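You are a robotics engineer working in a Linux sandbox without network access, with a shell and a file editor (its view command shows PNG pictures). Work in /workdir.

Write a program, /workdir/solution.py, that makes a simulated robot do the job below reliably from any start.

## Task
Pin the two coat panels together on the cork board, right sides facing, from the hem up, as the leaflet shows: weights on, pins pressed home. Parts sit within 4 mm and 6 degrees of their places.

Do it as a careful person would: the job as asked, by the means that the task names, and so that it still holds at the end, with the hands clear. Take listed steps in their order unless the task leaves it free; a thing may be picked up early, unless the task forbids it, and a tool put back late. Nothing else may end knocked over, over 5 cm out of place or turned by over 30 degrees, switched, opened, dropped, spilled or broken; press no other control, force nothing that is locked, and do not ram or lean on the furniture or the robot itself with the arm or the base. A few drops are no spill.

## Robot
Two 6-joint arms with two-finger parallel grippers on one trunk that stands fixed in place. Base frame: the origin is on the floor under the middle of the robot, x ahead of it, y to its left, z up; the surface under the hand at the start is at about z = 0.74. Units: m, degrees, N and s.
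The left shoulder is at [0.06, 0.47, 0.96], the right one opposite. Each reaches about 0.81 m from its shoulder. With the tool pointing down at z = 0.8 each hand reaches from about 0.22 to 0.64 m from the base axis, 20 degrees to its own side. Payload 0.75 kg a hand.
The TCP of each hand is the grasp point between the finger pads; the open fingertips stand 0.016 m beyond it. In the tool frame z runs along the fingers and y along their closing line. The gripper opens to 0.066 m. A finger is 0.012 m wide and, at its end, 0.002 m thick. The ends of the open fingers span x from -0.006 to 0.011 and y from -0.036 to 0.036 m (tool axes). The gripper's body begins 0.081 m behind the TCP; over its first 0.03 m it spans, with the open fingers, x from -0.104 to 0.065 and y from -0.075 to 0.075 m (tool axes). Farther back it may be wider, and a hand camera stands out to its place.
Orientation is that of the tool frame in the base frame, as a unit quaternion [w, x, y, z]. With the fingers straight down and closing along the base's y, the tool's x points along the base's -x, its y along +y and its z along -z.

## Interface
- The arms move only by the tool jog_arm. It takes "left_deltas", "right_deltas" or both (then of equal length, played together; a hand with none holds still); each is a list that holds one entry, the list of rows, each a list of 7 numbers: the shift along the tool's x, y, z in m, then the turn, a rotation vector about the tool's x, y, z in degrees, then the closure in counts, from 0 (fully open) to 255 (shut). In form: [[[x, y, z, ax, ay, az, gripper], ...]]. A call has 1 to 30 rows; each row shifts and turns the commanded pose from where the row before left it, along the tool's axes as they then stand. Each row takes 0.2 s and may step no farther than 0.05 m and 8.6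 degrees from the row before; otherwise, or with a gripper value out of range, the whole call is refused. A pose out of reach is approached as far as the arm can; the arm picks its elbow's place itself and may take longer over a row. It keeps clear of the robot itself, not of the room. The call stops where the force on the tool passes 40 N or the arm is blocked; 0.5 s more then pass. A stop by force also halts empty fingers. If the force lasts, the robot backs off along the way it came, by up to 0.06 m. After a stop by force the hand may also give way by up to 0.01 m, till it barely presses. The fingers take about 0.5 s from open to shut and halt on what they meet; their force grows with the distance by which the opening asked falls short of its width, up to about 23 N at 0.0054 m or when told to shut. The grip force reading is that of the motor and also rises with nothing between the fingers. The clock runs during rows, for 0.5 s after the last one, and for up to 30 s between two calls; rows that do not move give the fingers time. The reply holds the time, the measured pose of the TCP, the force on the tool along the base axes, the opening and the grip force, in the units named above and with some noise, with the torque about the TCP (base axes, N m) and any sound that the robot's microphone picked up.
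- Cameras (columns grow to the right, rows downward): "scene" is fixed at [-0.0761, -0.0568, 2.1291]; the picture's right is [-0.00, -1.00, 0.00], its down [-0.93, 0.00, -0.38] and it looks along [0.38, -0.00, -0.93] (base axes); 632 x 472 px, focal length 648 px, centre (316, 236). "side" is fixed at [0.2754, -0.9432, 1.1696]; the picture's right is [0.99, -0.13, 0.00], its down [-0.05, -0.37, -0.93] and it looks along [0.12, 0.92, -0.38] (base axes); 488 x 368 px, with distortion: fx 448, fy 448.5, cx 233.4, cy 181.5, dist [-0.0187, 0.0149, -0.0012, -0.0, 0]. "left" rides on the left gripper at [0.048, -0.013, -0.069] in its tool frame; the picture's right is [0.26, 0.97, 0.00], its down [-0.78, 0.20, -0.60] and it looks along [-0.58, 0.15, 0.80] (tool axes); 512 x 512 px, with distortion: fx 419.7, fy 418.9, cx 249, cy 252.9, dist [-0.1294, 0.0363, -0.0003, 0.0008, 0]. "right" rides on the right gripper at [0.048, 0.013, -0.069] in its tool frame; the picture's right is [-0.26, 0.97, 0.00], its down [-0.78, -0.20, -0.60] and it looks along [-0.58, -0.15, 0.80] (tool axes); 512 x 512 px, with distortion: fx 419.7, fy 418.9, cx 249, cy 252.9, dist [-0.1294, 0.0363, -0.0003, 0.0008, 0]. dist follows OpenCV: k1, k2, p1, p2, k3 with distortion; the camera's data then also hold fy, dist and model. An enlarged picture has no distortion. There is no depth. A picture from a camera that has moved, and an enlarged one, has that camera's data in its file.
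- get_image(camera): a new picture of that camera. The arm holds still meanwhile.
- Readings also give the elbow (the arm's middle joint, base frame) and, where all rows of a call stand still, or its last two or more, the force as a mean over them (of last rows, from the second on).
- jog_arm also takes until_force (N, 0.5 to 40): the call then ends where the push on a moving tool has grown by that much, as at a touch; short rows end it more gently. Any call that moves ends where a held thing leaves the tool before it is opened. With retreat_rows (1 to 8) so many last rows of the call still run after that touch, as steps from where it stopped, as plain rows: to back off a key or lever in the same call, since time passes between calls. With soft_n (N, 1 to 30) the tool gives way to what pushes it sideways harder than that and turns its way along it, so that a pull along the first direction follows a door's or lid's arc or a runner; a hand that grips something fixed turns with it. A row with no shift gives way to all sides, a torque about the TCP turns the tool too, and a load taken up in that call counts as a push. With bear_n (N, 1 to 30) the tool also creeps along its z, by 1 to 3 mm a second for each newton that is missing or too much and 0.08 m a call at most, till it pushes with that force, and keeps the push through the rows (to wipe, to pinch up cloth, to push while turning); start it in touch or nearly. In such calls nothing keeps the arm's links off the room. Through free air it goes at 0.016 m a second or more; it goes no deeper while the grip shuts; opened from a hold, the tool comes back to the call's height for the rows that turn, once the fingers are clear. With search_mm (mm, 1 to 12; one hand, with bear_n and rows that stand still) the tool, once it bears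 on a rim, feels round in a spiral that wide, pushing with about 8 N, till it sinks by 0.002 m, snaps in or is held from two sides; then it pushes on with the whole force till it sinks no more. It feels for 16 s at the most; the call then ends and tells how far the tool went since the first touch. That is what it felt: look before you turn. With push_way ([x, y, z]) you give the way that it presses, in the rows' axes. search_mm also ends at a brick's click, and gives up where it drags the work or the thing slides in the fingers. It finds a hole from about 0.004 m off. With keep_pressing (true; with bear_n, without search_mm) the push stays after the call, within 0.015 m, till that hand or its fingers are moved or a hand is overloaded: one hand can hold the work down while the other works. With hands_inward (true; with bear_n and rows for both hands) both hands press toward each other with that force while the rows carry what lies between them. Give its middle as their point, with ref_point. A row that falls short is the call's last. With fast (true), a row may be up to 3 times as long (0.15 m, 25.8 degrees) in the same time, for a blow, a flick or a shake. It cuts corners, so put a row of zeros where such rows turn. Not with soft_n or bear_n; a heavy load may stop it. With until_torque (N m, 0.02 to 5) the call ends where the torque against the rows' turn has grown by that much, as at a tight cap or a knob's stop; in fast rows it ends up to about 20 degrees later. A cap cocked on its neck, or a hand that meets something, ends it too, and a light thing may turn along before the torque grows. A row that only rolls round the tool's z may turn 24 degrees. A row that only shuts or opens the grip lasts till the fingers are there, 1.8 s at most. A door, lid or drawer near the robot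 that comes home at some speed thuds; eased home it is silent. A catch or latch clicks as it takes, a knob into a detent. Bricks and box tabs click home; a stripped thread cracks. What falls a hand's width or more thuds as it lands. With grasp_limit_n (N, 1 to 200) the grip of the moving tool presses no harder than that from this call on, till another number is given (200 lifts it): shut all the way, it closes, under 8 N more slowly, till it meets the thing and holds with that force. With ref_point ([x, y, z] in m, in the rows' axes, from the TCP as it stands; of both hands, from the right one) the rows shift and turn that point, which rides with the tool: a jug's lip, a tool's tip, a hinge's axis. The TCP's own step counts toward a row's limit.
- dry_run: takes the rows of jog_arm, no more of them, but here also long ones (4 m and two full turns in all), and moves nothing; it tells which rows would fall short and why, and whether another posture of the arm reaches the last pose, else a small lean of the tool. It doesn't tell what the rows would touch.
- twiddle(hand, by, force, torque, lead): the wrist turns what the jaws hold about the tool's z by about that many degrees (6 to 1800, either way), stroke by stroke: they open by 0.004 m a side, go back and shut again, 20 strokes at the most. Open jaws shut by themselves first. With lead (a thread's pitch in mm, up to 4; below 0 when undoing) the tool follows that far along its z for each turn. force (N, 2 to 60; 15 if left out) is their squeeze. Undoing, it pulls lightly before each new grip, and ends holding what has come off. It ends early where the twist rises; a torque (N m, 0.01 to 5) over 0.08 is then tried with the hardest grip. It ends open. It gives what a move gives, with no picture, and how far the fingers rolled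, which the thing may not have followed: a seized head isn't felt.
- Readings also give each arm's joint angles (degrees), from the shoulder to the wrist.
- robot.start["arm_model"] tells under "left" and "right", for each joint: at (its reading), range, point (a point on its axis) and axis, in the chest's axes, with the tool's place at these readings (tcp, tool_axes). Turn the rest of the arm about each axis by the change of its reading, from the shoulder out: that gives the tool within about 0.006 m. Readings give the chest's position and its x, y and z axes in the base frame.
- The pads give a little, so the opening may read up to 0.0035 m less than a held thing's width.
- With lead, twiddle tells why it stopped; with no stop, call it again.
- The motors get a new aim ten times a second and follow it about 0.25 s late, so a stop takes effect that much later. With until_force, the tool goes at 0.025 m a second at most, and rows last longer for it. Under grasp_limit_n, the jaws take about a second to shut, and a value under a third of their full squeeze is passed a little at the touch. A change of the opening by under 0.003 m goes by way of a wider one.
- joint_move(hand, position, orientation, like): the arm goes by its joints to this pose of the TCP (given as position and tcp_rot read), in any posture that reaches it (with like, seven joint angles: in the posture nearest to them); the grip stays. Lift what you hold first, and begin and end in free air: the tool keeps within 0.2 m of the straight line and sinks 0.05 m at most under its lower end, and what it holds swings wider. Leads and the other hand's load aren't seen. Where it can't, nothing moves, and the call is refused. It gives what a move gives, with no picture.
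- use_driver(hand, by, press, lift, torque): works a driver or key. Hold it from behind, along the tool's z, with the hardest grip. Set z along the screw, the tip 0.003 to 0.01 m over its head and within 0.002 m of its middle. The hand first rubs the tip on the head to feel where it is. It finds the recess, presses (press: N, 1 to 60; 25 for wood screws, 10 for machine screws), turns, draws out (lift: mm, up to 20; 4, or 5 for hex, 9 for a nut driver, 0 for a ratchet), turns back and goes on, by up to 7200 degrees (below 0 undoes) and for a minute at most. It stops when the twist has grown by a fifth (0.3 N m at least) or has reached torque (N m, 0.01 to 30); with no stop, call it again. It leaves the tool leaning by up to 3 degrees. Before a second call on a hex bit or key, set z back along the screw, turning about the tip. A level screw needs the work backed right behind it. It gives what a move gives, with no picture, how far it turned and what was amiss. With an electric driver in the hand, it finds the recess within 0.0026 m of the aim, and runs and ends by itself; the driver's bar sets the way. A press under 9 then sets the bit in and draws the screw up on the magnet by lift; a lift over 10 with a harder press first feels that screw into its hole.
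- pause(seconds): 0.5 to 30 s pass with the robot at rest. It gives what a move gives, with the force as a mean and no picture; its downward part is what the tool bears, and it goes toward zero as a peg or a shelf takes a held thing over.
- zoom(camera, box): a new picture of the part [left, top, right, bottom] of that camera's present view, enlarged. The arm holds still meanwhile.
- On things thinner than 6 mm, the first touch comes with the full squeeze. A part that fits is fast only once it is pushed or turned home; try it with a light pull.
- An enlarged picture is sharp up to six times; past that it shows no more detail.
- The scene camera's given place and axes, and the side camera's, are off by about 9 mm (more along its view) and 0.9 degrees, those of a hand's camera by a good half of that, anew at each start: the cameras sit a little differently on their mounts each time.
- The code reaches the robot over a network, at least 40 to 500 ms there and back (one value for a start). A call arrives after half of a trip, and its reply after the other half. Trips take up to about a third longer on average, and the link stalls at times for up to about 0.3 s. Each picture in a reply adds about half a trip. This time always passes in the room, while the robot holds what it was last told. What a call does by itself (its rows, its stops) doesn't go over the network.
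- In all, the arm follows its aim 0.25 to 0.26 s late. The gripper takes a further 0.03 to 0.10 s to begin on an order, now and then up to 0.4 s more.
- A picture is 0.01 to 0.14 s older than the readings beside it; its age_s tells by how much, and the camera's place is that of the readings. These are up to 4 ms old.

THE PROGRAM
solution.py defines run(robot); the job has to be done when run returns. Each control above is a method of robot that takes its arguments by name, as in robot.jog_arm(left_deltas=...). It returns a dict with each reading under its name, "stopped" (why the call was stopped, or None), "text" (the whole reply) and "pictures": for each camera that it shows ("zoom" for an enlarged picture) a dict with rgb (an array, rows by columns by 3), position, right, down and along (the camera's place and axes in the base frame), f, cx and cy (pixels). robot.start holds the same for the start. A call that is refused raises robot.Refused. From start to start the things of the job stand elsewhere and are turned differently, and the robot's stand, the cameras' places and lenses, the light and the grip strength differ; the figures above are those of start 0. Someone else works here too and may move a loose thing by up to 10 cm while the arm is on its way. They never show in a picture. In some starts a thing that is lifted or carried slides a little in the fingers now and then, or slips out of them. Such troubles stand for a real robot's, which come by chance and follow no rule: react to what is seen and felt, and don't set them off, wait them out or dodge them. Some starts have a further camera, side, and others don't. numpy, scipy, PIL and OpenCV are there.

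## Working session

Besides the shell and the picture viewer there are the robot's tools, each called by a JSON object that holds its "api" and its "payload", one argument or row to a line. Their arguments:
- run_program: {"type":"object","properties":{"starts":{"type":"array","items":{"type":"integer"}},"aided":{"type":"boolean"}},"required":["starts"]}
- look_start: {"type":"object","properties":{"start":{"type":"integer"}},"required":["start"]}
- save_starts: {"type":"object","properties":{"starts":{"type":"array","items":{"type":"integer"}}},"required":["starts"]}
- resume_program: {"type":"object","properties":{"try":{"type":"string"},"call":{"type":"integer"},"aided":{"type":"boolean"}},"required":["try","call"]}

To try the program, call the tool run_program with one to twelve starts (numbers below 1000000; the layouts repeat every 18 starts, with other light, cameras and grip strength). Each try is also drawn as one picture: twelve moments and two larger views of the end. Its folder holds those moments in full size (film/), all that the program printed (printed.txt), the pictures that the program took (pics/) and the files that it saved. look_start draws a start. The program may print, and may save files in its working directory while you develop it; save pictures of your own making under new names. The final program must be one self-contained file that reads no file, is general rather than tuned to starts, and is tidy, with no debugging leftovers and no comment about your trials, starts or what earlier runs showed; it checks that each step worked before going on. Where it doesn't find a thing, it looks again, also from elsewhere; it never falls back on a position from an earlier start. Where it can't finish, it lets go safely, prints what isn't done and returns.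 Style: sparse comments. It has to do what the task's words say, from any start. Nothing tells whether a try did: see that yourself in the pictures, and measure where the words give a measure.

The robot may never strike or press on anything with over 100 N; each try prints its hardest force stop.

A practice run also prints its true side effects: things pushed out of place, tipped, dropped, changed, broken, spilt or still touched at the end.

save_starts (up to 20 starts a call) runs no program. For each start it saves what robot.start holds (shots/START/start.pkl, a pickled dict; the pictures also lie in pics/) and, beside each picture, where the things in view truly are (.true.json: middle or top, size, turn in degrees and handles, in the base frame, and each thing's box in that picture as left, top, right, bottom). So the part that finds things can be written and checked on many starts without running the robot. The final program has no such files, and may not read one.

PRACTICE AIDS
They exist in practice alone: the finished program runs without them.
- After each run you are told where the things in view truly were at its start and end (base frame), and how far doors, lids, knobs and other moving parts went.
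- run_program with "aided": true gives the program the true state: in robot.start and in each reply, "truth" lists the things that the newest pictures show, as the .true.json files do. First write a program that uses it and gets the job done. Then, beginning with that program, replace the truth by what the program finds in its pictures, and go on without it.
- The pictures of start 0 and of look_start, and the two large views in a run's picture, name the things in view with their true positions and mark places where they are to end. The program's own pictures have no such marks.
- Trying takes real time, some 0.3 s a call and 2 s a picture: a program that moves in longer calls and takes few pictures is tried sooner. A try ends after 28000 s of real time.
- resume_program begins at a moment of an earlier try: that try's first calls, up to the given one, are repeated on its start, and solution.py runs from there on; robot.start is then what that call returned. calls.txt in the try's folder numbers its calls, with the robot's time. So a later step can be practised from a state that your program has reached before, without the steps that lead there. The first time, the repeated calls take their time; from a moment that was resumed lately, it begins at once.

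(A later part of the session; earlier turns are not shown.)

```bash
cd /workdir && W=100 ./R 059_start92 490 622 "fix|cheapest|seen|dump|NOTE|REFUSED|board|glance" | sed 's/ o 0.0//' | head -75; W=100 ./R 059_start84 135 181 "fix|cheapest|seen|dump|NOTE|REFUSED|board|glance|wide" | sed 's/ o 0.0//'
```

```text
492 l miss [0.7 1.5 2.4] 0.2 F [-4 9 0] o 39.1
493 l miss [2.1 1.5 1.8] 0.2 F [2 -3 0] o 39.1
494 l miss [2.1 2.1 0.3] 0.5 F [1 1 -2] o 39.1
495 l miss [1.9 0.8 1.4] 0.2 F [1 2 0] o 39.1
495 let go at [0. -0.2 1.4] [0.1 -0.2 0.]
501 narrow panel 0.905 [-0.4 5.2 0.] [-0. 0. 0.1]
501 wide panel 0.981 [-0.1 -0.5 0.] [-0. 0. 0.1]
501 push right [-2.02 10.05 20.12] [-1.61 -0.44 20.12] 25.0
504 r miss [-0.2 0.7 0.7] 0.3 F [-2 -2 0]
505 r miss [-0.4 3. 2.5] 0.6 F [-1 -3 1]
506 r miss [1.2 1.8 2.3] 0.8 F [-1 -1 2]
507 r miss [1.1 1.4 2.4] 0.6 F [-1 0 1]
508 r miss [1.4 1.2 2.2] 0.7 F [2 2 4]
512 narrow panel 0.869 [0.6 5.2 0.] [-0. 0. 0.]
512 wide panel 1.0 [0.6 -0.5 0.] [-0. 0. 0.]
512 push right [-0.14 9.97 20.12] [-1.71 -0.52 20.12] 25.0
514 r miss [0.4 1.5 3.2] 0.4 F [-5 -10 1]
515 r miss [0.3 5.6 1.1] 1.0 F [4 9 0]
516 r miss [-0.2 2.2 2.7] 0.8 F [1 2 0]
517 r miss [0.6 2.1 2.4] 0.9 F [-1 -3 3]
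518 r miss [1.4 1.8 2.7] 1.1 F [5 8 4]
522 narrow panel 0.85 [1.4 5.2 0.] [-0. 0. -0.]
522 wide panel 1.0 [1.5 -0.5 0.] [-0. 0. -0.]
522 push right [7.56 9.9 20.12] [4.17 -0.42 20.12] 25.0
526 r miss [1.2 -0.6 1.6] 0.4 F [-5 -8 1]
527 r miss [-0.1 5.9 2.3] 1.0 F [0 4 -1]
528 r miss [-1.7 3.1 0.7] 0.6 F [2 4 0]
529 r miss [-1.8 2.3 0.7] 0.5 F [0 3 2]
530 r miss [-0.9 0.1 0.8] 0.7 F [0 1 0]
534 narrow panel 0.781 [3.4 0. 0.] [-0. 0. -0.5]
534 wide panel 0.991 [2.2 -0.2 0.] [0. 0. -0.1]
534 push right [159.53 -2.18 21.22] [151.03 2.15 21.22] 40.0
538 r miss [1. 0.2 -0.2] 0.4 F [4 2 -1]
539 r miss [4.6 -2.5 0.2] 0.6 F [-2 -2 0]
540 r miss [3.9 -1.5 0.3] 0.7 F [1 -1 2]
541 r miss [3. -2.8 1.9] 0.8 F [6 4 1]
542 r miss [2.5 -0.4 2.3] 0.9 F [2 0 0]
548 narrow panel 0.889 [2.3 0.4 0.] [-0. -0. -0.1]
548 wide panel 0.991 [2.1 -0.1 0.] [0. 0. 0.]
548 push left [158.83 -1.66 21.22] [151.08 -3.37 21.22] 40.0
553 l miss [1. -0.9 -0.5] 0.4 F [-1 1 0]
554 l miss [4. 1.1 -0.6] 0.7 F [-1 1 0]
555 l miss [2.7 1.2 0.5] 0.5 F [-6 7 0]
556 l miss [2.3 0.9 0.8] 0.6 F [8 -5 0]
557 l miss [1.1 1.6 2.7] 0.8 F [-4 5 2]
563 narrow panel 0.909 [2.1 0.5 0.] [-0. -0. 0.]
563 wide panel 0.991 [2.1 -0.1 0.] [0. 0. 0.]
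563 push left [158.69 -1.2 21.22] [150.98 -2.93 21.22] 40.0
567 l miss [2.6 -1.7 3.] 0.8 F [3 -3 -1]
568 l miss [3.8 0.8 -0.4] 0.6 F [9 -7 -1]
569 l miss [2.4 2.4 1.1] 0.4 F [1 1 1]
570 l miss [2.7 2.3 0.2] 0.8 F [2 -1 0]
571 l miss [2.6 2.5 0.4] 0.8 F [-2 3 -1]
577 narrow panel 0.901 [2.1 0.5 0.] [-0. 0. 0.]
577 wide panel 0.991 [2.1 -0.1 0.] [0. 0. 0.]
577 push left [158.68 -1.12 21.22] [150.96 -2.86 21.22] 40.0
581 l miss [0.3 -0.4 -0.9] 0.3 F [7 -8 -1]
582 l miss [4.2 2.6 -0.6] 0.7 F [4 -4 -1]
583 l miss [3.4 3. -0.4] 0.6 F [-1 2 0]
584 l miss [3.2 3.1 -0.3] 0.7 F [2 -1 0]
585 l miss [3.1 3.2 -0.3] 0.9 F [5 -3 1]
591 narrow panel 0.901 [2.1 0.6 0.] [-0. 0. 0.]
591 wide panel 0.991 [2.1 0. 0.] [0. 0. 0.]
591 push left [158.7 -1.02 21.22] [150.94 -2.76 21.22] 40.0
595 l miss [0.7 -0.6 -1.] 0.3 F [7 -6 -2]
596 l miss [4. 2.9 -0.3] 0.7 F [7 -4 -1]
597 l miss [3.9 2.9 -0.5] 0.7 F [5 -1 -1]
598 l miss [3.6 3.2 -0.3] 0.7 F [6 -3 -1]
599 l miss [2.8 4. 0.2] 0.6 F [-1 4 -1]
605 narrow panel 0.924 [2.1 0.7 0.] [-0. 0. 0.]
605 wide panel 0.991 [2.1 0.1 0.] [0. 0. 0.]
605 push left [158.67 -0.93 21.22] [150.93 -2.67 21.22] 40.0
609 l miss [0.7 -0.4 -1.] 0.2 F [6 -6 -1]
610 l miss [3.8 1.3 -0.3] 0.5 F [1 -1 0]
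611 l miss [3. 1.6 0.2] 0.6 F [-2 3 -2]
137 r miss [-0.4 -0. 0.] 0.1 F [-2 -3 1]
138 r miss [-0.1 2.7 0.4] 0.7 F [1 2 -1]
139 r miss [-0.4 2.5 0.1] 0.7 F [2 3 2]
140 r miss [-0.5 2.2 0.1] 0.7 F [1 3 2]
141 r miss [-0.8 1.4 0.] 0.7 F [0 3 1]
145 narrow panel 0.938 [-0. 2.2 0.] [0. 0. 0.1]
145 push right [6.37 6.75 20.12] [4. -0.49 20.12] 25.0
147 r miss [1. -1. 0.] 0.3 F [-2 -4 0]
148 r miss [0.8 1.4 0.] 0.4 F [-1 -1 -1]
149 r miss [0.8 1.4 -0.3] 0.5 F [1 2 3]
150 r miss [-0.9 0.6 0.6] 0.6 F [-2 -1 0]
154 narrow panel 0.954 [-0.1 2.1 -0.] [0. -0. 0.1]
154 push right [-0.07 8.97 18.] [-1.03 1.5 18.] 0.0
158 r miss [1.6 0.2 3.5] 0.3 F [-3 -4 0]
159 r miss [-0.4 1.7 -0.3] 0.3 F [-5 -5 -1]
160 r miss [-0.9 1.6 -0.6] 0.5 F [1 3 1]
161 r miss [-0.9 1.1 -0.4] 0.7 F [7 10 4]
162 r miss [-1.7 0.9 0.8] 0.6 F [-2 0 -1]
168 narrow panel 0.935 [-0.1 1.5 0.] [-0. 0. 0.]
168 push right [0.89 8.09 18.] [-1.26 1.54 18.] 0.0
172 r miss [0.4 0.5 0.9] 0.2 F [-8 -9 0]
173 r miss [-0.1 1.3 -0.3] 0.3 F [-6 -5 -1]
174 r miss [-0.3 1.3 0.3] 0.4 F [3 4 0]
175 r miss [-0.7 -0.4 -0.3] 0.4 F [-7 -7 -1]
181 narrow panel 0.974 [-0.2 -0.4 0.] [-0. -0. 0.1]
```

```bash
cd /workdir && wc -l src/*.py && cat src/a_geom.py src/b_kit.py src/c_arm.py
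```

```text
   265 src/a_geom.py
    58 src/b_kit.py
   381 src/c_arm.py
   372 src/d_vision.py
    73 src/dbg.py
    67 src/e_room.py
   238 src/e_turned.py
   161 src/f_job.py
   274 src/g_panels.py
   355 src/h_things.py
   200 src/i_pins.py
  2444 total
"""Pins two coat panels together on the cork board, following the leaflet."""
from contextlib import suppress
from functools import cached_property, partial
from itertools import product

import cv2
import numpy as np
from scipy import ndimage
from scipy.optimize import linprog
from scipy.spatial.transform import Rotation

X, Y, Z = np.eye(3)
DOWN = np.diag([-1.0, 1.0, -1.0])


# ---------------------------------------------------------------- geometry

def mm(*values):
    return np.array(values, float) / 1000


def norm(v):
    return np.linalg.norm(v, axis=-1)


def unit(v):
    return v / np.maximum(norm(v), 1e-12)[..., None]


def wrap(degrees):
    return (degrees + 180) % 360 - 180


def heading(v):
    return np.degrees(np.arctan2(v[1], v[0]))


def angle(a, b):
    return np.degrees(np.arccos(np.clip(unit(a) @ unit(b), -1, 1)))


def spin(vector):
    return cv2.Rodrigues(np.array(vector, float))[0]


def turn_of(matrix):
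    return Rotation.from_matrix(matrix[:3, :3]).as_rotvec()


def rot(axis, degrees):
    return spin(np.radians(degrees) * axis)


def swing(a, b):
    """The shortest rotation that takes direction a to direction b."""
    return rot(unit(np.cross(a, b)), angle(a, b))


def frame(position=(0, 0, 0), rotation=np.eye(3)):
    pose = np.eye(4)
    pose[:3, :3], pose[:3, 3] = rotation, position
    return pose


def inv(pose):
    return frame(-pose[:3, :3].T @ pose[:3, 3], pose[:3, :3].T)


def apply(pose, points):
    return np.asarray(points, float) @ pose[:3, :3].T + pose[:3, 3]


def shifted(pose, by):
    return frame(pose[:3, 3] + by, pose[:3, :3])


def twisted(pose, twist):
    return frame(pose[:3, 3] + twist[:3], spin(twist[3:]) @ pose[:3, :3])


def twist_between(a, b):
    return np.r_[b[:3, 3] - a[:3, 3], turn_of(b[:3, :3] @ a[:3, :3].T)]


def placing(point, at, rotation):
    """The pose with this rotation that puts its own point at a given place."""
    return frame(at - rotation @ point, rotation)


def lean(yaw, tilt=0):
    """Tool axes with the fingers tilted from the vertical toward the heading yaw."""
    return rot(Z, yaw) @ rot(Y, -tilt) @ DOWN


def lift(points, z=0.0):
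    points = np.asarray(points, float)
    return np.concatenate([points[..., :2], np.broadcast_to(z, points.shape[:-1])[..., None]], -1)


def crossing(eye, point, other_eye, other_point):
    """The place on one line of sight that comes nearest to another."""
    ray, other = unit(point - eye), unit(other_point - other_eye)
    parallax = np.cross(other, ray)
    return point + ray * (parallax @ np.cross(other, other_point - point)) / (parallax @ parallax + 0.03)


def cheapest(options, what):
    """The option with the lowest finite cost, which comes first in each."""
    best = min(options, key=lambda option: option[0], default=(np.inf,))
    if not np.isfinite(best[0]):
        raise Failure(f"there is no way to {what}")
    log('   cheapest', what, best[0])  # DBG
    return best[1:]


def ranked(options):
    return sorted((option for option in options if np.isfinite(option[0])), key=lambda option: option[0])


def rectangle(x0, x1, y0, y1):
    return np.array([[x0, y0], [x1, y0], [x1, y1], [x0, y1]], float)


def walk(polygon, step):
    """Points along an anticlockwise polygon, with their outward normals."""
    edges = np.roll(polygon, -1, 0) - polygon
    ends = np.cumsum(norm(edges))
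    s = np.arange(step / 2, ends[-1], step)
    i = np.searchsorted(ends, s)
    along = unit(edges)[i]
    points = polygon[i] + edges[i] - along * (ends[i] - s)[:, None]
    return lift(points), lift(np.c_[along[:, 1], -along[:, 0]])


def outside(polygon, points):
    """Signed distance of points from a polygon, positive outside."""
    contour = (polygon * 1000).astype(np.float32)
    return np.array([-cv2.pointPolygonTest(contour, (float(p[0] * 1000), float(p[1] * 1000)), True)
                     for p in np.atleast_2d(points)]) / 1000


# ---------------------------------------------------------------- pictures

class View:
    """A picture with its lens; pose is the best estimate of where the camera was."""

    def __init__(self, picture, gains=np.ones(3)):
        self.rgb = np.minimum(picture["rgb"] * gains, 255 * gains.min()).astype(np.float32)
        self.soft = blur(self.rgb, 0.8)
        self.size = np.array(self.rgb.shape[1::-1])
        self.f = np.array([picture["f"], picture.get("fy", picture["f"])], float)
        self.c = np.array([picture["cx"], picture["cy"]], float) - 0.5
        self.dist = np.array(picture.get("dist", np.zeros(5)), float)
        u, _, vt = np.linalg.svd(np.c_[picture["right"], picture["down"], picture["along"]])
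        self.given = frame(picture["position"], u @ vt)
        self.pose = self.given
        self.hidden = []
        self.grains = {}

    def bend(self, xy):
        k1, k2, p1, p2, k3 = self.dist
        x, y = xy[..., 0], xy[..., 1]
        r2 = np.minimum(x * x + y * y, 1.5)
        k = 1 + r2 * (k1 + r2 * (k2 + r2 * k3))
        return np.stack([x * k + 2 * p1 * x * y + p2 * (r2 + 2 * x * x),
                         y * k + p1 * (r2 + 2 * y * y) + 2 * p2 * x * y], -1)

    def project(self, points, pose=None):
        local = apply(inv(self.pose if pose is None else pose), points)
        xy = np.clip(local[..., :2] / np.maximum(local[..., 2:], 1e-6), -4, 4)
        return (self.bend(xy) if self.dist.any() else xy) * self.f + self.c

    def rays(self, pixels):
        seen = xy = (np.asarray(pixels, float) - self.c) / self.f
        for _ in range(8 if self.dist.any() else 0):
            xy = xy + seen - self.bend(xy)
        return unit(lift(xy, 1.0)) @ self.pose[:3, :3].T

    def ground(self, pixels, z):
        rays, eye = self.rays(pixels), self.pose[:3, 3]
        return eye + rays * ((z - eye[2]) / rays[..., 2:])

    def shows(self, pixels, margin=2):
        return ((pixels >= margin) & (pixels <= self.size - 1 - margin)).all(-1)

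    @cached_property
    def mask(self):
        mask = np.ones(self.rgb.shape[:2], np.float32)
        for piece in self.hidden:
            cv2.fillConvexPoly(mask, cv2.convexHull(self.project(piece).round().astype(np.int32)), 0)
        return cv2.erode(mask, np.ones((7, 7)))

    def clear(self, pixels):
        """Whether pixels lie in the picture and are not covered by the robot."""
        return self.shows(pixels) & (sample(self.mask, pixels) > 0.5)

    def grain(self, sigma):
        level = max(round(3 * np.log2(sigma)), -1)
        if level not in self.grains:
            self.grains[level] = grain(self.rgb, 2 ** (level / 3))
        return self.grains[level]

    def pixel_size(self, points):
        return norm(points - self.pose[:3, 3]) / self.f[0]


def zoom_box(view, pixels, least):
    low, high = pixels.min(0), pixels.max(0)
    size = view.size * np.clip(((high - low) / view.size).max(), least / view.size[0], 0.98)
    corner = np.clip((low + high - size) / 2, 0, view.size - size)
    return [*corner, *(corner + size)]


def sample(image, pixels):
    flat = np.asarray(pixels, np.float32).reshape(-1, pixels.shape[-2], 2)
    values = cv2.remap(image, flat, None, cv2.INTER_LINEAR, borderMode=cv2.BORDER_REPLICATE)
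    return values.reshape(pixels.shape[:-1] + image.shape[2:])


def blur(image, sigma):
    return cv2.GaussianBlur(image, (0, 0), sigma)


def greenness(rgb):
    return (rgb[..., 1] - rgb[..., 0]) / (rgb[..., 1] + rgb[..., 0] + 10)


def greenest(rgb):
    """The colour of the greenest large patch of a picture."""
    colours = blur(np.asarray(rgb, np.float32), 2)[::4, ::4]
    green = greenness(colours)
    return np.median(colours[green > np.percentile(green, 98) - 0.035], 0)


def grain(rgb, sigma):
    """The direction of edges as a double-angle vector, whose length nears 1 where they are clear."""
    level = np.log(blur(rgb, sigma) + 30)
    a, b = (cv2.Sobel(level, -1, *order) * sigma / 8 for order in ((1, 0), (0, 1)))
    power = (a * a + b * b).sum(2, keepdims=True)
    return np.dstack([(a * a - b * b).sum(2), 2 * (a * b).sum(2)]) / (power + 0.04 * np.sqrt(power) + 2e-4)


def doubled(directions):
    a, b = np.moveaxis(unit(directions), -1, 0)
    return np.stack([a * a - b * b, 2 * a * b], -1).astype(np.float32)


def peaks(profiles):
    """Sub-sample place and height of the maximum of each row."""
    i = profiles[:, 1:-1].argmax(1) + 1
    a, b, c = (profiles[np.arange(len(i)), i + k] for k in (-1, 0, 1))
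    return i + np.clip((a - c) / (2 * np.minimum(a - 2 * b + c, -1e-9)), -1, 1), b


def fit(residuals, x, sigma, centre=0.0, rounds=6, scale=2.0):
    """Robust Gauss-Newton with a Gaussian prior. Returns the fit, its residuals and covariance."""
    x, sigma = np.array(x, float), np.asarray(sigma, float)
    for k in range(rounds):
        r = residuals(x)
        jacobian = np.array([(residuals(x + step * 1e-4) - r) / 1e-4 for step in np.diag(sigma)]).T
        width = max(scale, 3 * np.median(abs(r))) if len(r) and k < rounds - 2 else scale
        weighted = jacobian.T / (1 + (r / width) ** 2)
        covariance = np.linalg.inv(weighted @ jacobian + np.eye(len(x)))
        x = x - sigma * (covariance @ (weighted @ r + (x - centre) / sigma))
    return x, residuals(x), covariance * np.outer(sigma, sigma)


# ---------------------------------------------------------------- the kit
# The working frame lies on the mat's middle, x from hem to neck. The board's frame lies on its
# cork; a panel's frame is the board's once the panel is in place, at half its thickness.

MAT_ABOVE_FLOOR, TABLE, CORK, THICK = 0.749, -0.009, 0.016, 0.002
MAT, MAT_COLOUR = rectangle(-0.18, 0.18, -0.44, 0.44), np.array([72.5, 85, 72.5])
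WORK_AREA = MAT[0] - 0.05, MAT[2] + (0.08, 0.06)
WIDER_AREA = MAT[0] - (0.15, 0.17), MAT[2] + 0.17
LEAFLET = rectangle(0.21, 0.6, -0.21, 0.33)
GRID = 0.02
BLOCK, BLOCK_TOP = rectangle(-0.13, 0.11, -0.3755, -0.2955), 0.015
RESTS, REST_TOP = [rectangle(x - 0.006, x + 0.006, *y) for x in (-0.075, 0.075)
                   for y in ((-0.225, -0.155), (0.178, 0.245))], 0.014
STAGES = mm((0, -200), (0, -160), (-130, -190), (-135, -130), (-30, -130), (0, -250), (0, 160), (-135, 135))
BOARD = rectangle(-0.165, 0.165, -0.095, 0.095)
RAIL, RAIL_TOP = rectangle(-0.1465, -0.1405, -0.07, 0.07), 0.008
STOPS, STOP_RADIUS = mm((-112, -63.3), (68, -43)), 0.003
HOLES = np.c_[np.linspace(-0.1258, 0.1122, 9),
              mm(-50.7, -46.2, -41.6, -36.7, -31.5, -27.8, -27.7, -30.1, -26.2), np.zeros(9)]
HOLE_RADIUS = 0.00208
DOTS = HOLES * X - 0.0826 * Y
RINGS = mm((-114.8, 25.2, 0), (-51.8, 16.2, 0))
PIN_COLOURS = ["red", "white", "white", "white", "red", "white", "white", "white", "red"]

HEM, HEM_BAND, GYRATION = -0.14, -0.132, 0.085
WRONG_SIDE = np.array([0.665, 0.596, 0.45])
SEAM_EDGE = [(-140, -64.2), (-120, -60.8), (-66, -52.4), (-8, -42.5), (8, -40.2), (21, -38.8),
             (34, -38), (45, -38.1), (66, -39.3), (83, -41.2), (93, -41.3), (101, -40.4),
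             (109, -38.4), (116, -35.6), (123, -32), (128.3, -28.5), (133.3, -24.5), (146, -11.8)]
WIDE = mm(*SEAM_EDGE, (146, 2), (128, 6), (120, 14), (118, 30), (79, 25.6), (46, 20.6), (33, 20.8),
          (16.6, 22.8), (-8.4, 28.2), (-51.6, 40), (-89, 50.8), (-140, 66.2))
NARROW = mm(*SEAM_EDGE, (146, 8.1), (125, 4.3), (103.4, -2.1), (91, -3.9), (81, -4.5), (61, -4.3),
            (48, -3.3), (23, -3.1), (-7, -3.9), (-46.6, -5.9), (-140, -11.7))


def circle(centre, radius, count=12):
    a = np.arange(count) * 2 * np.pi / count
    return np.asarray(centre)[:2] + radius * np.c_[np.cos(a), np.sin(a)]


def rims(centres, radius, count):
    """Points on circles, with normals toward their middles."""
    points = np.concatenate([lift(circle(c, radius, count)) for c in centres])
    return points, np.tile(-lift(circle((0, 0), 1, count)), (len(centres), 1))


class Failure(Exception):
    """A step that could not be done."""


class Surprise(Failure):
    """A thing that lies otherwise than it seemed from afar."""


class Miss(Failure):
    """A pin that did not enter its hole."""


# ---------------------------------------------------------------- arms

UPPER_ARM, FOREARM, HAND, CRANK = 0.30595, 0.2999, 0.1997, 11.25
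LOW = np.array([-170, -95, 20, -170, -100, -172.0])
HIGH = np.array([170, 69.5, 160, 170, 123, 172.0])
SLOW_STEP = np.array([4, 2, 3, 7, 7, 7])
RUN_UP = np.array([0.2, 0.5, 0.2, 0.6, 0.6, 0.6])
STIFFNESS = np.array([4.6, 4.6, 4.6, 0.8, 0.8, 0.8])
FULL_OPENING = 0.0661
TIP = mm(3.5, 0, 16.3)
TIP_CORNERS = mm((-1.5, 0, 16.3), (8.5, 0, 16.3))
FINGER_END = np.array([corner + back * np.array([spread, 0, -1]) + side * (0.0015 + 0.29 * back) * Y
                       for corner, spread in zip(TIP_CORNERS, (-0.22, 0.22))
                       for back in np.arange(0, 0.005, 0.0003) for side in (-1, 1)]
                      + [point + side * 0.0015 * Y for point in np.linspace(*TIP_CORNERS, 30) for side in (-1, 1)])
BENCH_EDGE, BENCH_TOP = 0.135, -0.12


def chain(q):
    """Tool pose, joint places and joint axes, seen from the shoulder."""
    waist = rot(Z, q[0])
    elbow = waist @ rot(Y, q[1] + CRANK)[:, 2] * UPPER_ARM
    forearm = waist @ rot(Y, q[1] + q[2]) @ rot(Z, q[3])
    wrist = elbow + forearm[:, 2] * FOREARM
    tool = forearm @ rot(Y, q[4]) @ rot(Z, q[5])
    places = np.array([np.zeros(3), np.zeros(3), elbow, wrist, wrist, wrist])
    axes = np.array([Z, waist[:, 1], waist[:, 1], forearm[:, 2], forearm[:, 1], tool[:, 2]])
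    return frame(wrist + tool[:, 2] * HAND, tool), places, axes


def jacobian(q, point=np.zeros(3)):
    pose, places, axes = chain(q)
    return pose, np.r_[np.cross(axes, apply(pose, point) - places).T, axes.T]


def joints_near(q, pose, rounds=5, damping=0.004):
    """Damped inverse kinematics, which keeps the wrist calm where its axes line up."""
    weights = np.array([1, 1, 1, 0.1, 0.1, 0.1])
    for _ in range(rounds):
        at, j = jacobian(q)
        j = j * weights[:, None]
        error = twist_between(at, pose) * weights
        q = q + np.degrees(np.linalg.solve(j.T @ j + damping ** 2 * np.eye(6), j.T @ error))
    return q


def postures(pose):
    """The elbow-up joint angles within range that give this pose."""
    wrist = pose[:3, 3] - pose[:3, 2] * HAND
    d = norm(wrist)
    if not 0.1 < d < UPPER_ARM + FOREARM:
        return []
    bend = np.degrees(np.arccos((d * d - UPPER_ARM ** 2 - FOREARM ** 2) / (2 * UPPER_ARM * FOREARM)))
    upper = angle(wrist, Z) - np.degrees(np.arccos((d * d + UPPER_ARM ** 2 - FOREARM ** 2) / (2 * d * UPPER_ARM)))
    m = (rot(Z, heading(wrist)) @ rot(Y, upper + bend)).T @ pose[:3, :3]
    q = np.array([heading(wrist), upper - CRANK, bend + CRANK,
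                  heading(m[:, 2]), angle(m[:, 2], Z), heading((-m[2, 0], m[2, 1]))])
    flipped = wrap(q * (1, 1, 1, 1, -1, 1) + (0, 0, 0, 180, 0, 180))
    return [p for p in (q, flipped) if (p > LOW).all() and (p < HIGH).all()]


def strain(q):
    """Grows toward the joints' limits and toward a stretched arm."""
    room = np.minimum(q - LOW, HIGH - q)
    if room.min() < 0:
        return np.inf
    tight = np.maximum(1 - room / (20, 8, 20, 20, 15, 15), 0)
    return 2 * tight @ tight + 1 / (room.min() + 0.01) + (q[3] / 120) ** 2 + (q[5] / 400) ** 2


def hand_points(opening):
    """Points on the outside of the fingers, and on the rest of the hand."""
    backs = mm(0, 3, 6, 10, 14, 19, 24, 30, 38, 48, 60, 70)
    fingers = [(x, side * (opening / 2 + y), 0.0163 - back)
               for back, bulge in zip(backs, np.interp(backs, mm(10, 19), mm(0, 1.5))) for side in (-1, 1)
               for x in 0.0035 + (0.005 + 0.26 * back + bulge) * np.arange(-1, 2)
               for y in (0.02 * back, min(0.0015 + 0.29 * back + bulge, 0.021))]
    camera = [(x, y, z) for x, z in mm((55, -64), (60, -71), (65, -78)) for y in mm(-24, -12, 0, 12, 24)]
    rail = [(x, y, z) for x in mm(-24, 24) for y in np.linspace(-0.075, 0.075, 11) for z in mm(-72, -100)]
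    mount = [(x, y, z) for x, z in mm((-65, -110), (-85, -102), (-102, -95), (-107, -106), (-112, -117), (-100, -135))
             for y in mm(-23, -12, 0, 12, 23)]
    wrist = [(x, y, z) for x in mm(-30, 30) for y in mm(-35, 35) for z in mm(-130, -170, -220)]
    return np.array(fingers), np.array(camera + rail + mount + wrist)


def reaching(point, rotation, depth, back=0.003):
    """The tool pose with the fingers' ends at a point, their lowest corner depth below it."""
    pose = placing(TIP - back * Z, point, rotation)
    return shifted(pose, Z * (point[2] - depth - apply(pose, TIP_CORNERS)[:, 2].min()))


class Rig:
    """The robot and its newest readings."""

    def __init__(self, robot):
        self.robot = robot
        self.reading = robot.start
        self.snapped = False
        self.snaps = 0  # DBG
        self.mat_colours = {}

    def call(self, control, **arguments):
        reply = getattr(self.robot, control)(**arguments)
        if "clock" in reply:
            self.reading = reply
        heard = "".join(line for line in reply["text"].splitlines() if line.startswith("heard"))
        self.snaps += ("snap" in heard) - ("pop" in heard)  # DBG
        self.snapped = "snap" in heard or self.snapped and "pop" not in heard
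        return reply

    def picture(self, camera, box=None):
        """A picture, balanced by the colour that the mat had in the camera's first ones."""
        colours = self.mat_colours.setdefault(camera, [])
        if box is None:
            picture = self.call("get_image", camera=camera)["pictures"][camera]
            colours.append(greenest(picture["rgb"]))
        else:
            picture = self.call("zoom", camera=camera, box=[int(round(v)) for v in box])["pictures"]["zoom"]
        return View(picture, MAT_COLOUR / np.maximum(np.median(colours[:9], 0), 1))


class Arm:
    """One arm, with its own calibration and with its joints' sag and friction compensated."""

    # stand (shift, turn), joint zeros, camera mount (shift, turn)
    DOUBT = np.r_[0.025, 0.025, 0.004, [0.004] * 3, 0.03, 0.015, 0.015, [0.05] * 3, [0.007] * 3, [0.007] * 3]

    def __init__(self, rig, name):
        self.rig, self.name = rig, name
        self.side = 1 if name == "left" else -1
        self.signs = np.array([-self.side, 1, 1, -self.side, 1, -self.side])
        start = rig.robot.start
        self.shoulder = frame(np.add(start["chest position"], start["arm_model"][name]["point"][1]))
        self.stand = self.shoulder
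        self.lens = View(start["pictures"][name])
        self.mount = inv(self.read_pose()) @ inv(self.shoulder) @ self.lens.given
        self.gaze = self.mount[:3, :3] @ unit(np.array([0, -0.3, 1]))
        self.learnt = np.zeros((2, 6))
        self.aim = self.read_pose()
        self.closure = 0
        self.load, self.berth = np.zeros((0, 3)), None
        self.bias, self.skew = np.zeros(3), np.zeros(3)
        self.cached = None, None
        self.forget()

    def forget(self):
        self.errors, self.spread, self.fixes = np.zeros(18), np.diag(self.DOUBT ** 2), []

    def read(self, what):
        return self.rig.reading[f"{self.name}_{what}"]

    def read_pose(self):
        rotation = Rotation.from_quat(np.roll(self.read("tcp_rot"), -1)).as_matrix()
        return inv(self.shoulder) @ frame(self.read("position"), rotation)

    @property
    def q(self):
        if self.cached[0] is not self.rig.reading:
            rounded = np.delete(self.read("joint angles"), 2) * self.signs
            self.cached = self.rig.reading, joints_near(rounded, self.read_pose(), 1, 0.08)
        return self.cached[1]

    @property
    def opening(self):
        return self.read("opening")

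    @property
    def gripping(self):
        return self.opening > FULL_OPENING * (1 - self.closure / 255) + 0.002

    @property
    def pose(self):
        return self.pose_at(self.q)

    @property
    def base(self):
        return twisted(self.stand, self.errors[:6])

    def pose_at(self, q, errors=None):
        errors = self.errors if errors is None else errors
        return twisted(self.stand, errors[:6]) @ chain(q + np.degrees(errors[6:12]))[0] @ frame(self.skew)

    def camera_at(self, q, errors=None):
        errors = self.errors if errors is None else errors
        return self.pose_at(q, errors) @ shifted(twisted(self.mount, errors[12:]), -self.skew)

    def from_shoulder(self, pose):
        return inv(self.base) @ pose @ frame(-self.skew)

    def bearing(self, point):
        return heading(point - self.stand[:3, 3])

    def solve(self, pose, near=None):
        """Joint angles for a pose, or None if it is out of reach."""
        options = [q - np.degrees(self.errors[6:12]) for q in postures(self.from_shoulder(pose))]
        if near is None:
            return min(options, key=lambda q: abs(q[3]) + 0.3 * abs(q[5]), default=None)
        return min(options, key=lambda q: norm(q - near), default=None)

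    def follow(self, q, pose):
        zeros = np.degrees(self.errors[6:12])
        return joints_near(q + zeros, self.from_shoulder(pose)) - zeros

    def access(self, pose, rise):
        """Strain of a straight approach to a pose, and the posture it starts from."""
        best = np.inf, None
        for q in postures(self.from_shoulder(pose)):
            q = q - np.degrees(self.errors[6:12])
            if abs(q[3]) < 125:
                above = self.follow(q, shifted(pose, rise))
                miss = twist_between(self.pose_at(above), shifted(pose, rise))
                cost = max(strain(q), strain(above)) + (abs(above - q).max() / 30) ** 2
                if norm(miss[:3]) < 0.003 and norm(miss[3:]) < 0.05 and cost < best[0]:
                    best = cost, above
        return best

    def line(self, q, goal, step):
        """Joint angles along the straight line from posture q to a pose."""
        start = self.pose_at(q)
        twist = twist_between(start, goal)
        count = int(max(norm(twist[:3]) / step, norm(twist[3:]) / min(0.1, 8 * step))) + 1
        path = []
        for k in range(1, count + 1):
            q = self.follow(q, twisted(start, twist * k / count))
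            path.append(q)
        return path

    def photo(self, around=None, least=90):
        """A picture from the hand, enlarged on the given points if there are any."""
        box = None
        if around is not None:
            box = zoom_box(self.lens, self.lens.project(around, self.camera_at(self.q)), least)
        view = self.rig.picture(self.name, box)
        q = joints_near(self.q, inv(self.shoulder) @ view.given @ inv(self.mount), 1, 0.08)
        self.cached = self.rig.reading, q
        view.pose, view.hidden = self.camera_at(q), self.silhouettes()[:2]
        return view

    def silhouettes(self):
        """Corners of convex pieces that cover the fingers, the hand and the arm."""
        q, pose = self.q, self.pose
        fingers, rest = hand_points(self.opening)
        pieces = [fingers[side * fingers[:, 1] >= 0] for side in (-1, 1)]
        pieces += [rest[:15], rest[15:59], rest[59:89], rest[89:]]
        joints = apply(self.base, chain(q + np.degrees(self.errors[6:12]))[1])
        ball = 0.055 * np.r_[np.eye(3), -np.eye(3)]
        return [apply(pose, p) for p in pieces] + [np.r_[joints[i] + ball, joints[i + 1] + ball] for i in (1, 2)]

    def calibrate(self, view, covariance):
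        """Takes in one sighting of the hand camera's true pose."""
        floor = np.diag([0.00015] * 3 + [0.0005] * 3) ** 2
        self.fixes.append((self.q, view.pose, np.linalg.inv(np.linalg.cholesky(covariance + floor))))

        def residuals(errors):
            return np.concatenate([w @ twist_between(self.camera_at(at, errors), pose) for at, pose, w in self.fixes])

        self.errors, misfit, self.spread = fit(residuals, self.errors, self.DOUBT, rounds=4, scale=4)
        return misfit

    def doubt_at(self, q):
        """How far off the calibration may be in this posture, in m."""
        pose = self.camera_at(q)
        j = np.array([twist_between(pose, self.camera_at(q, self.errors + e * 1e-5)) for e in np.eye(18)]).T
        j = j * 1e5 * np.array([1, 1, 1, 0.1, 0.1, 0.1])[:, None]
        return np.sqrt(np.trace(j @ self.spread @ j.T))

    def lead(self, q, way):
        """What to add to the joints' aim so that they come to rest at q, moving this way."""
        pose, places, axes = chain(q)
        lever = (np.cross(pose[:3, 3] - 0.15 * pose[:3, 2] - places, -Z) * axes).sum(1)
        sag = lever * (0, 0, 0, 11, 11, 0)
        rising = np.array([0.18, 0.9 - 2.3 * lever[1], 0.28, 0.2, 0.23, 0.28]) + self.learnt[0]
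        falling = np.array([-0.18, -0.45 - 4.85 * lever[1], -0.7, -0.2, -0.27, -0.28]) + self.learnt[1]
        return (rising + falling) / 2 + way * (rising - falling) / 2 - sag

    def learn(self, goal, way, moved, gain):
        miss = np.clip(goal - self.q, -0.8, 0.8) * (abs(goal - self.q)[:3].max() < 1.5)
        if abs(goal[4]) < 15:
            miss[[3, 5]] = 0
        for row, sign in enumerate((1, -1)):
            self.learnt[row] += gain * miss * ((way * sign > 0.9) & moved)
        self.learnt = np.clip(self.learnt, -1.2, 1.2)

    def drive(self, aim, like):
        pose = self.shoulder @ aim
        try:
            if not self.rig.call("joint_move", hand=self.name, position=pose[:3, 3].tolist(),
                                 orientation=np.roll(Rotation.from_matrix(pose[:3, :3]).as_quat(), 1).tolist(),
                                 like=np.insert(like * self.signs, 2, 0).tolist())["stopped"]:
                self.aim = aim
                return
            log('   at', self.q, 'to', like, self.read('force'))  # DBG
            self.aim = self.read_pose()
        except self.rig.robot.Refused:
            pass
        start, end = joints_near(self.q, self.aim), joints_near(like, aim)
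        arrived = self.send(np.linspace(start, end, 2 + int((abs(end - start) / SLOW_STEP).max()))[1:])
        if not arrived or norm((self.read_pose() - aim)[:3, 3]) > 0.06:
            raise Failure(f"the {self.name} arm was stopped")

    def jump(self, q):
        """A move by the joints, through free air."""
        before = self.q
        way = np.tanh(10 * (q - before))
        aim = np.clip(q + self.lead(q, way), LOW - 2, HIGH + 0.3)
        self.drive(chain(aim)[0], aim)
        self.learn(q, way, abs(q - before) > 4, 0.2)

    def rest(self):
        """Unloads the joints' friction, so that the arm does not creep on."""
        self.send([self.q + self.lead(self.q, 0)])

    def poise(self, pose):
        """Comes to a pose with the joints that take the tool down already bearing that way."""
        q = self.follow(self.q, pose)
        step = self.follow(q, shifted(pose, -0.005 * Z)) - q
        way, needed = np.where(step < 0, -1, 1), abs(step) > 0.025
        back, there = q - way * RUN_UP + self.lead(q, -way), q + self.lead(q, way)
        above = there - way * RUN_UP * np.eye(6)[1]
        self.send([back, back, (back + above) / 2, above, above, (above + there) / 2, there,
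                   q + self.lead(q, way * needed)])
        return way * needed

    def sink(self, poses, forces, way):
        """Goes on down through poses, leaning on the tool with a vertical force at each."""
        aims, q = [], self.q
        for pose, force in zip(poses, forces):
            q = self.follow(q, pose)
            aims.append(q + self.lead(q, way) - jacobian(q, TIP)[1][2] * force / STIFFNESS)
        return self.send(aims + aims[-1:])

    def send(self, aims):
        """Plays aims for the joints as rows; tells whether they all ran."""
        rows = []
        for before, aim in zip([self.q, *aims], aims):
            start = self.aim
            twist = twist_between(start, chain(np.clip(aim, LOW - 2, HIGH + 0.3))[0])
            count = int(max(norm(twist[:3]) / 0.048, norm(twist[3:]) / 0.145, abs(aim - before)[3] / SLOW_STEP[3])) + 1
            for part in range(1, count + 1):
                pose = twisted(start, twist * part / count)
                step = inv(self.aim) @ pose
                rows.append([*step[:3, 3].tolist(), *np.degrees(turn_of(step)).tolist(), self.closure])
                self.aim = pose
        return self.play(rows)

    def play(self, rows):
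        for first in range(0, len(rows), 30):
            if self.rig.call("jog_arm", **{f"{self.name}_deltas": [rows[first:first + 30]]})["stopped"]:
                self.aim = self.read_pose()
                return False
        return True

    def glide(self, *goals, step=0.012, free=True):
        """Straight moves through poses, ending with the joints' friction unloaded."""
        aims, q, way = [], self.q, np.zeros(6)
        for goal in goals:
            path = self.line(q, goal, step)
            for ahead in path:
                turned = np.clip((ahead - q) * len(path) / 0.04, -1, 1) ** 3
                if len(path) > 1 and abs(turned - way)[:3].max() > 0.7:
                    aims.append(q + self.lead(q, 0.9 * turned))
                q, way = ahead, turned
                aims.append(q + self.lead(q, way))
        done = self.send(aims + [aims[-1], q + self.lead(q, 0)])
        if done and free:
            self.learn(q, way, True, 0.25)
        return done

    def grip(self, opening, rows=1):
        shares = np.linspace(self.opening, np.clip(opening, 0, FULL_OPENING), rows + 1)[1:] / FULL_OPENING
        closures = [round(255 * (1 - share)) for share in np.clip(shares, 0, 1).tolist()]
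        if closures[-1] != self.closure:
            self.closure = closures[-1]
            self.play([[0] * 6 + [closure] for closure in closures])
        return self.opening

    def release(self, slack):
        self.grip(self.opening + slack, 4)
        self.load, self.berth = self.load[:0], None
```

```bash
cd /workdir && cat src/f_job.py
```

```text
# ---------------------------------------------------------------- the job

RISE, HOVER = 0.04 * Z, 0.02 * Z
SLACK = 0.007
OVERRUN = mm(-2, -1, 0)
TUCKED = np.array([-5, 100])
# The stages of setting a pin: the height aimed at, the force, and the height that it must get under.
STROKE = np.c_[mm(13, 4.5, 2, 0, -1.5, -2, -2), (0, 0.5, 3, 5, 7, 10, 14), mm(20, 9.3, 7.3, 5, 4.5, 4.5, 4.5)]
LEVER = 0, 16, 31, 44, 50, 55, 59, 63


def lead_in(tool):
    """From where the hand comes to grip, so that its camera sees the thing ahead of the fingers."""
    return tool[:3, :3] @ mm(-4, 0, -28) + 0.01 * Z


class Job:
    def __init__(self, robot):
        self.rig = Rig(robot)
        self.left, self.right = self.arms = [Arm(self.rig, name) for name in ("left", "right")]
        self.overhead = Overhead(self.rig)
        self.wide, self.narrow = self.panels = Panel("wide panel", WIDE, False), Panel("narrow panel", NARROW, True)
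        self.wide.cover = self.narrow
        self.board = self.cork = None
        self.loose, self.placed = [], []
        self.shunned = []
        self.unsure = False

    def park(self, arm):
        q = np.array([arm.side * 58, -12, 112, 0, 70, 0.0])
        if abs(arm.q - q).max() > 5:
            self.travel(arm, q) if self.board is not None else arm.jump(q)

    def things(self):
        return [thing for thing in (*self.panels, *self.loose, *self.placed) if thing.pose is not None]

    def on_board(self, things):
        return [thing for thing in things if outside(BOARD, apply(inv(self.board), thing.pose[:3, 3])) < 0]

    def room(self, *ignored):
        boxes = [box for thing in self.things() if thing not in ignored for box in thing.boxes()]
        return Room(furniture(self.board, self.right.base) + boxes)

    def travel(self, arm, goal, *ignored):
        """Goes to a posture, by way of higher ones if need be."""
        room, points = self.room(*ignored), np.concatenate([*hand_points(arm.opening), arm.load])
        if room.gap(apply(arm.pose, points)) < 0.028:
            arm.glide(shifted(arm.pose, 0.025 * Z))
        start = arm.q

        def gaps(a, b):
            return [room.gap(apply(arm.pose_at(q), points)) for q in np.linspace(a, b, 3 + int(abs(a - b).max() / 4))]

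        for part in (0, 0.15, 0.3, 0.5, 0.8):
            via = [q + part * np.r_[0, TUCKED - q[1:3], 0, 0, 0] for q in (start, goal)]
            across = gaps(*via)
            if min(across) > (0.02 if part else min(0.02, 0.8 * across[0], 0.8 * across[-1])):
                break
        for q in via * bool(part) + [goal]:
            arm.jump(q)

    def approach(self, arm, pose, *ignored, rise=RISE):
        self.travel(arm, *cheapest([arm.access(pose, rise)], f"get there with the {arm.name} hand"), *ignored)

    def only(self, arm=None):
        """Parks the arms, but for this one."""
        for other in self.arms:
            if other is not arm:
                self.park(other)

    def survey(self):
        self.board = self.wide.pose = self.narrow.pose = None
        self.loose = []
        self.only()
        mat, views = self.overhead.find_mat()
        for arm in self.arms:
            arm.stand = inv(mat) @ arm.shoulder
        self.overhead.arms = self.arms
        self.look_round(views)

    def look_round(self, views):
        self.locate_board(views)
        if not all(arm.fixes for arm in self.arms):
            self.cork = cork_pattern(views, self.board)
        self.loose = []
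        for panel in self.panels[::-1]:
            self.locate_panel(views, panel)
        self.find_loose(views, WORK_AREA)

    def locate_board(self, views):
        """Finds the board; where the kit has slid, the working frame goes along. Returns how far it slid."""
        for guess in (self.board, None):
            pose, share = trace(views, board_outline, find_board(views) if guess is None else guess,
                                ON_TABLE, mm(8, 4, 1.5)[guess is not None:])
            log('board', share, show(pose))  # DBG
            if share > 0.6:
                self.board = pose if self.board is None else self.board
                back = self.board @ inv(pose)
                for view in (self.overhead.lens, *views):
                    view.pose = back @ view.pose
                for arm in self.arms:
                    arm.stand = twisted(back @ arm.base, -arm.errors[:6])
                return norm(apply(pose, DOTS) - apply(self.board, DOTS)).max()
        raise Failure("the cork board is not in sight")

    def fix(self, arm):
        """A hand's picture with its true pose from the cork and the mat, and its covariance; or None."""
        view, grid = arm.photo(), self.overhead.grid
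        prior, sigma = view.pose, [0.03] * 3 + [0.1] * 3
        if arm.doubt_at(arm.q) > 0.002:
            found, pixels = self.cork.match(view, self.board, 0.045)
            points = apply(self.board, self.cork.places[found])
            good = consistent(view, points, pixels)
            if good.sum() < 10:
                return None
            view.pose = camera_from([(view, points[good], pixels[good])], prior, prior, sigma)[0]
        for reach in (0.006, 0.002):
            (a, on_cork), (b, on_mat) = self.cork.match(view, self.board, reach), grid.match(view, np.eye(4), reach, 0.4, 18)
            sightings = [(view, apply(self.board, self.cork.places[a]), on_cork), (view, grid.places[b], on_mat)]
            view.pose, count, covariance = camera_from(sightings, view.pose, prior, sigma)
        log('fix', arm.name, arm.q.round(), len(a), len(b), count, 'doubt', round(arm.doubt_at(arm.q) * 1000, 1), 'surprise', show(inv(prior) @ view.pose))  # DBG
        return (view, covariance) if count >= max(12, 0.6 * (len(a) + len(b))) else None

    def viewpoints(self, arm, targets):
        """Postures in which the hand camera looks at one of the targets from well above."""
        options = []
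        for target in targets:
            for yaw in range(-135, 136, 45):
                for tilt in (-30, 0, 30):
                    for bank in (-25, 0, 25):
                        turn = lean(arm.bearing(target) + yaw, tilt) @ rot(X, bank)
                        ray = turn @ arm.gaze
                        pose = placing(arm.mount[:3, 3], target + ray * 0.17 / ray[2], turn)
                        q = arm.solve(pose)
                        if q is not None and ray[2] < -0.55 and abs(q[3]) < 75:
                            hand = apply(pose, np.concatenate(hand_points(FULL_OPENING)))
                            if hand[:, 2].min() > 0.075 and abs(hand[:, 0]).max() < 0.22:
                                options.append(q)
        return options

    def calibrate(self, arm):
        self.only(arm)
        over_cork = self.viewpoints(arm, apply(self.board, mm((-70, 20 * arm.side, 0), (50, 20 * arm.side, 0))))
        over_mat = self.viewpoints(arm, [(x, arm.side * y, 0) for x in (-0.07, 0.07) for y in (0.25, 0.34)])
        for options, count in ((over_cork, 5), (over_cork + over_mat, 9)):
            for _ in range(2 * count):
                if len(arm.fixes) < count and options:
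                    if arm.fixes:
                        k = np.argmax([arm.doubt_at(q) for q in options])
                    else:
                        k = np.argmin([abs(q[3]) + abs(q[5]) + abs(q[1] + q[2] + q[4] - 180) for q in options])
                    arm.jump(options.pop(k))
                    if fix := self.fix(arm):
                        arm.calibrate(*fix)
        self.only()
        if self.locate_board(self.overhead.look(apply(self.board, DOTS))) > 0.001 or len(arm.fixes) < 6:
            arm.forget()
            raise Failure(f"the {arm.name} hand's camera could not be set against the board")
```

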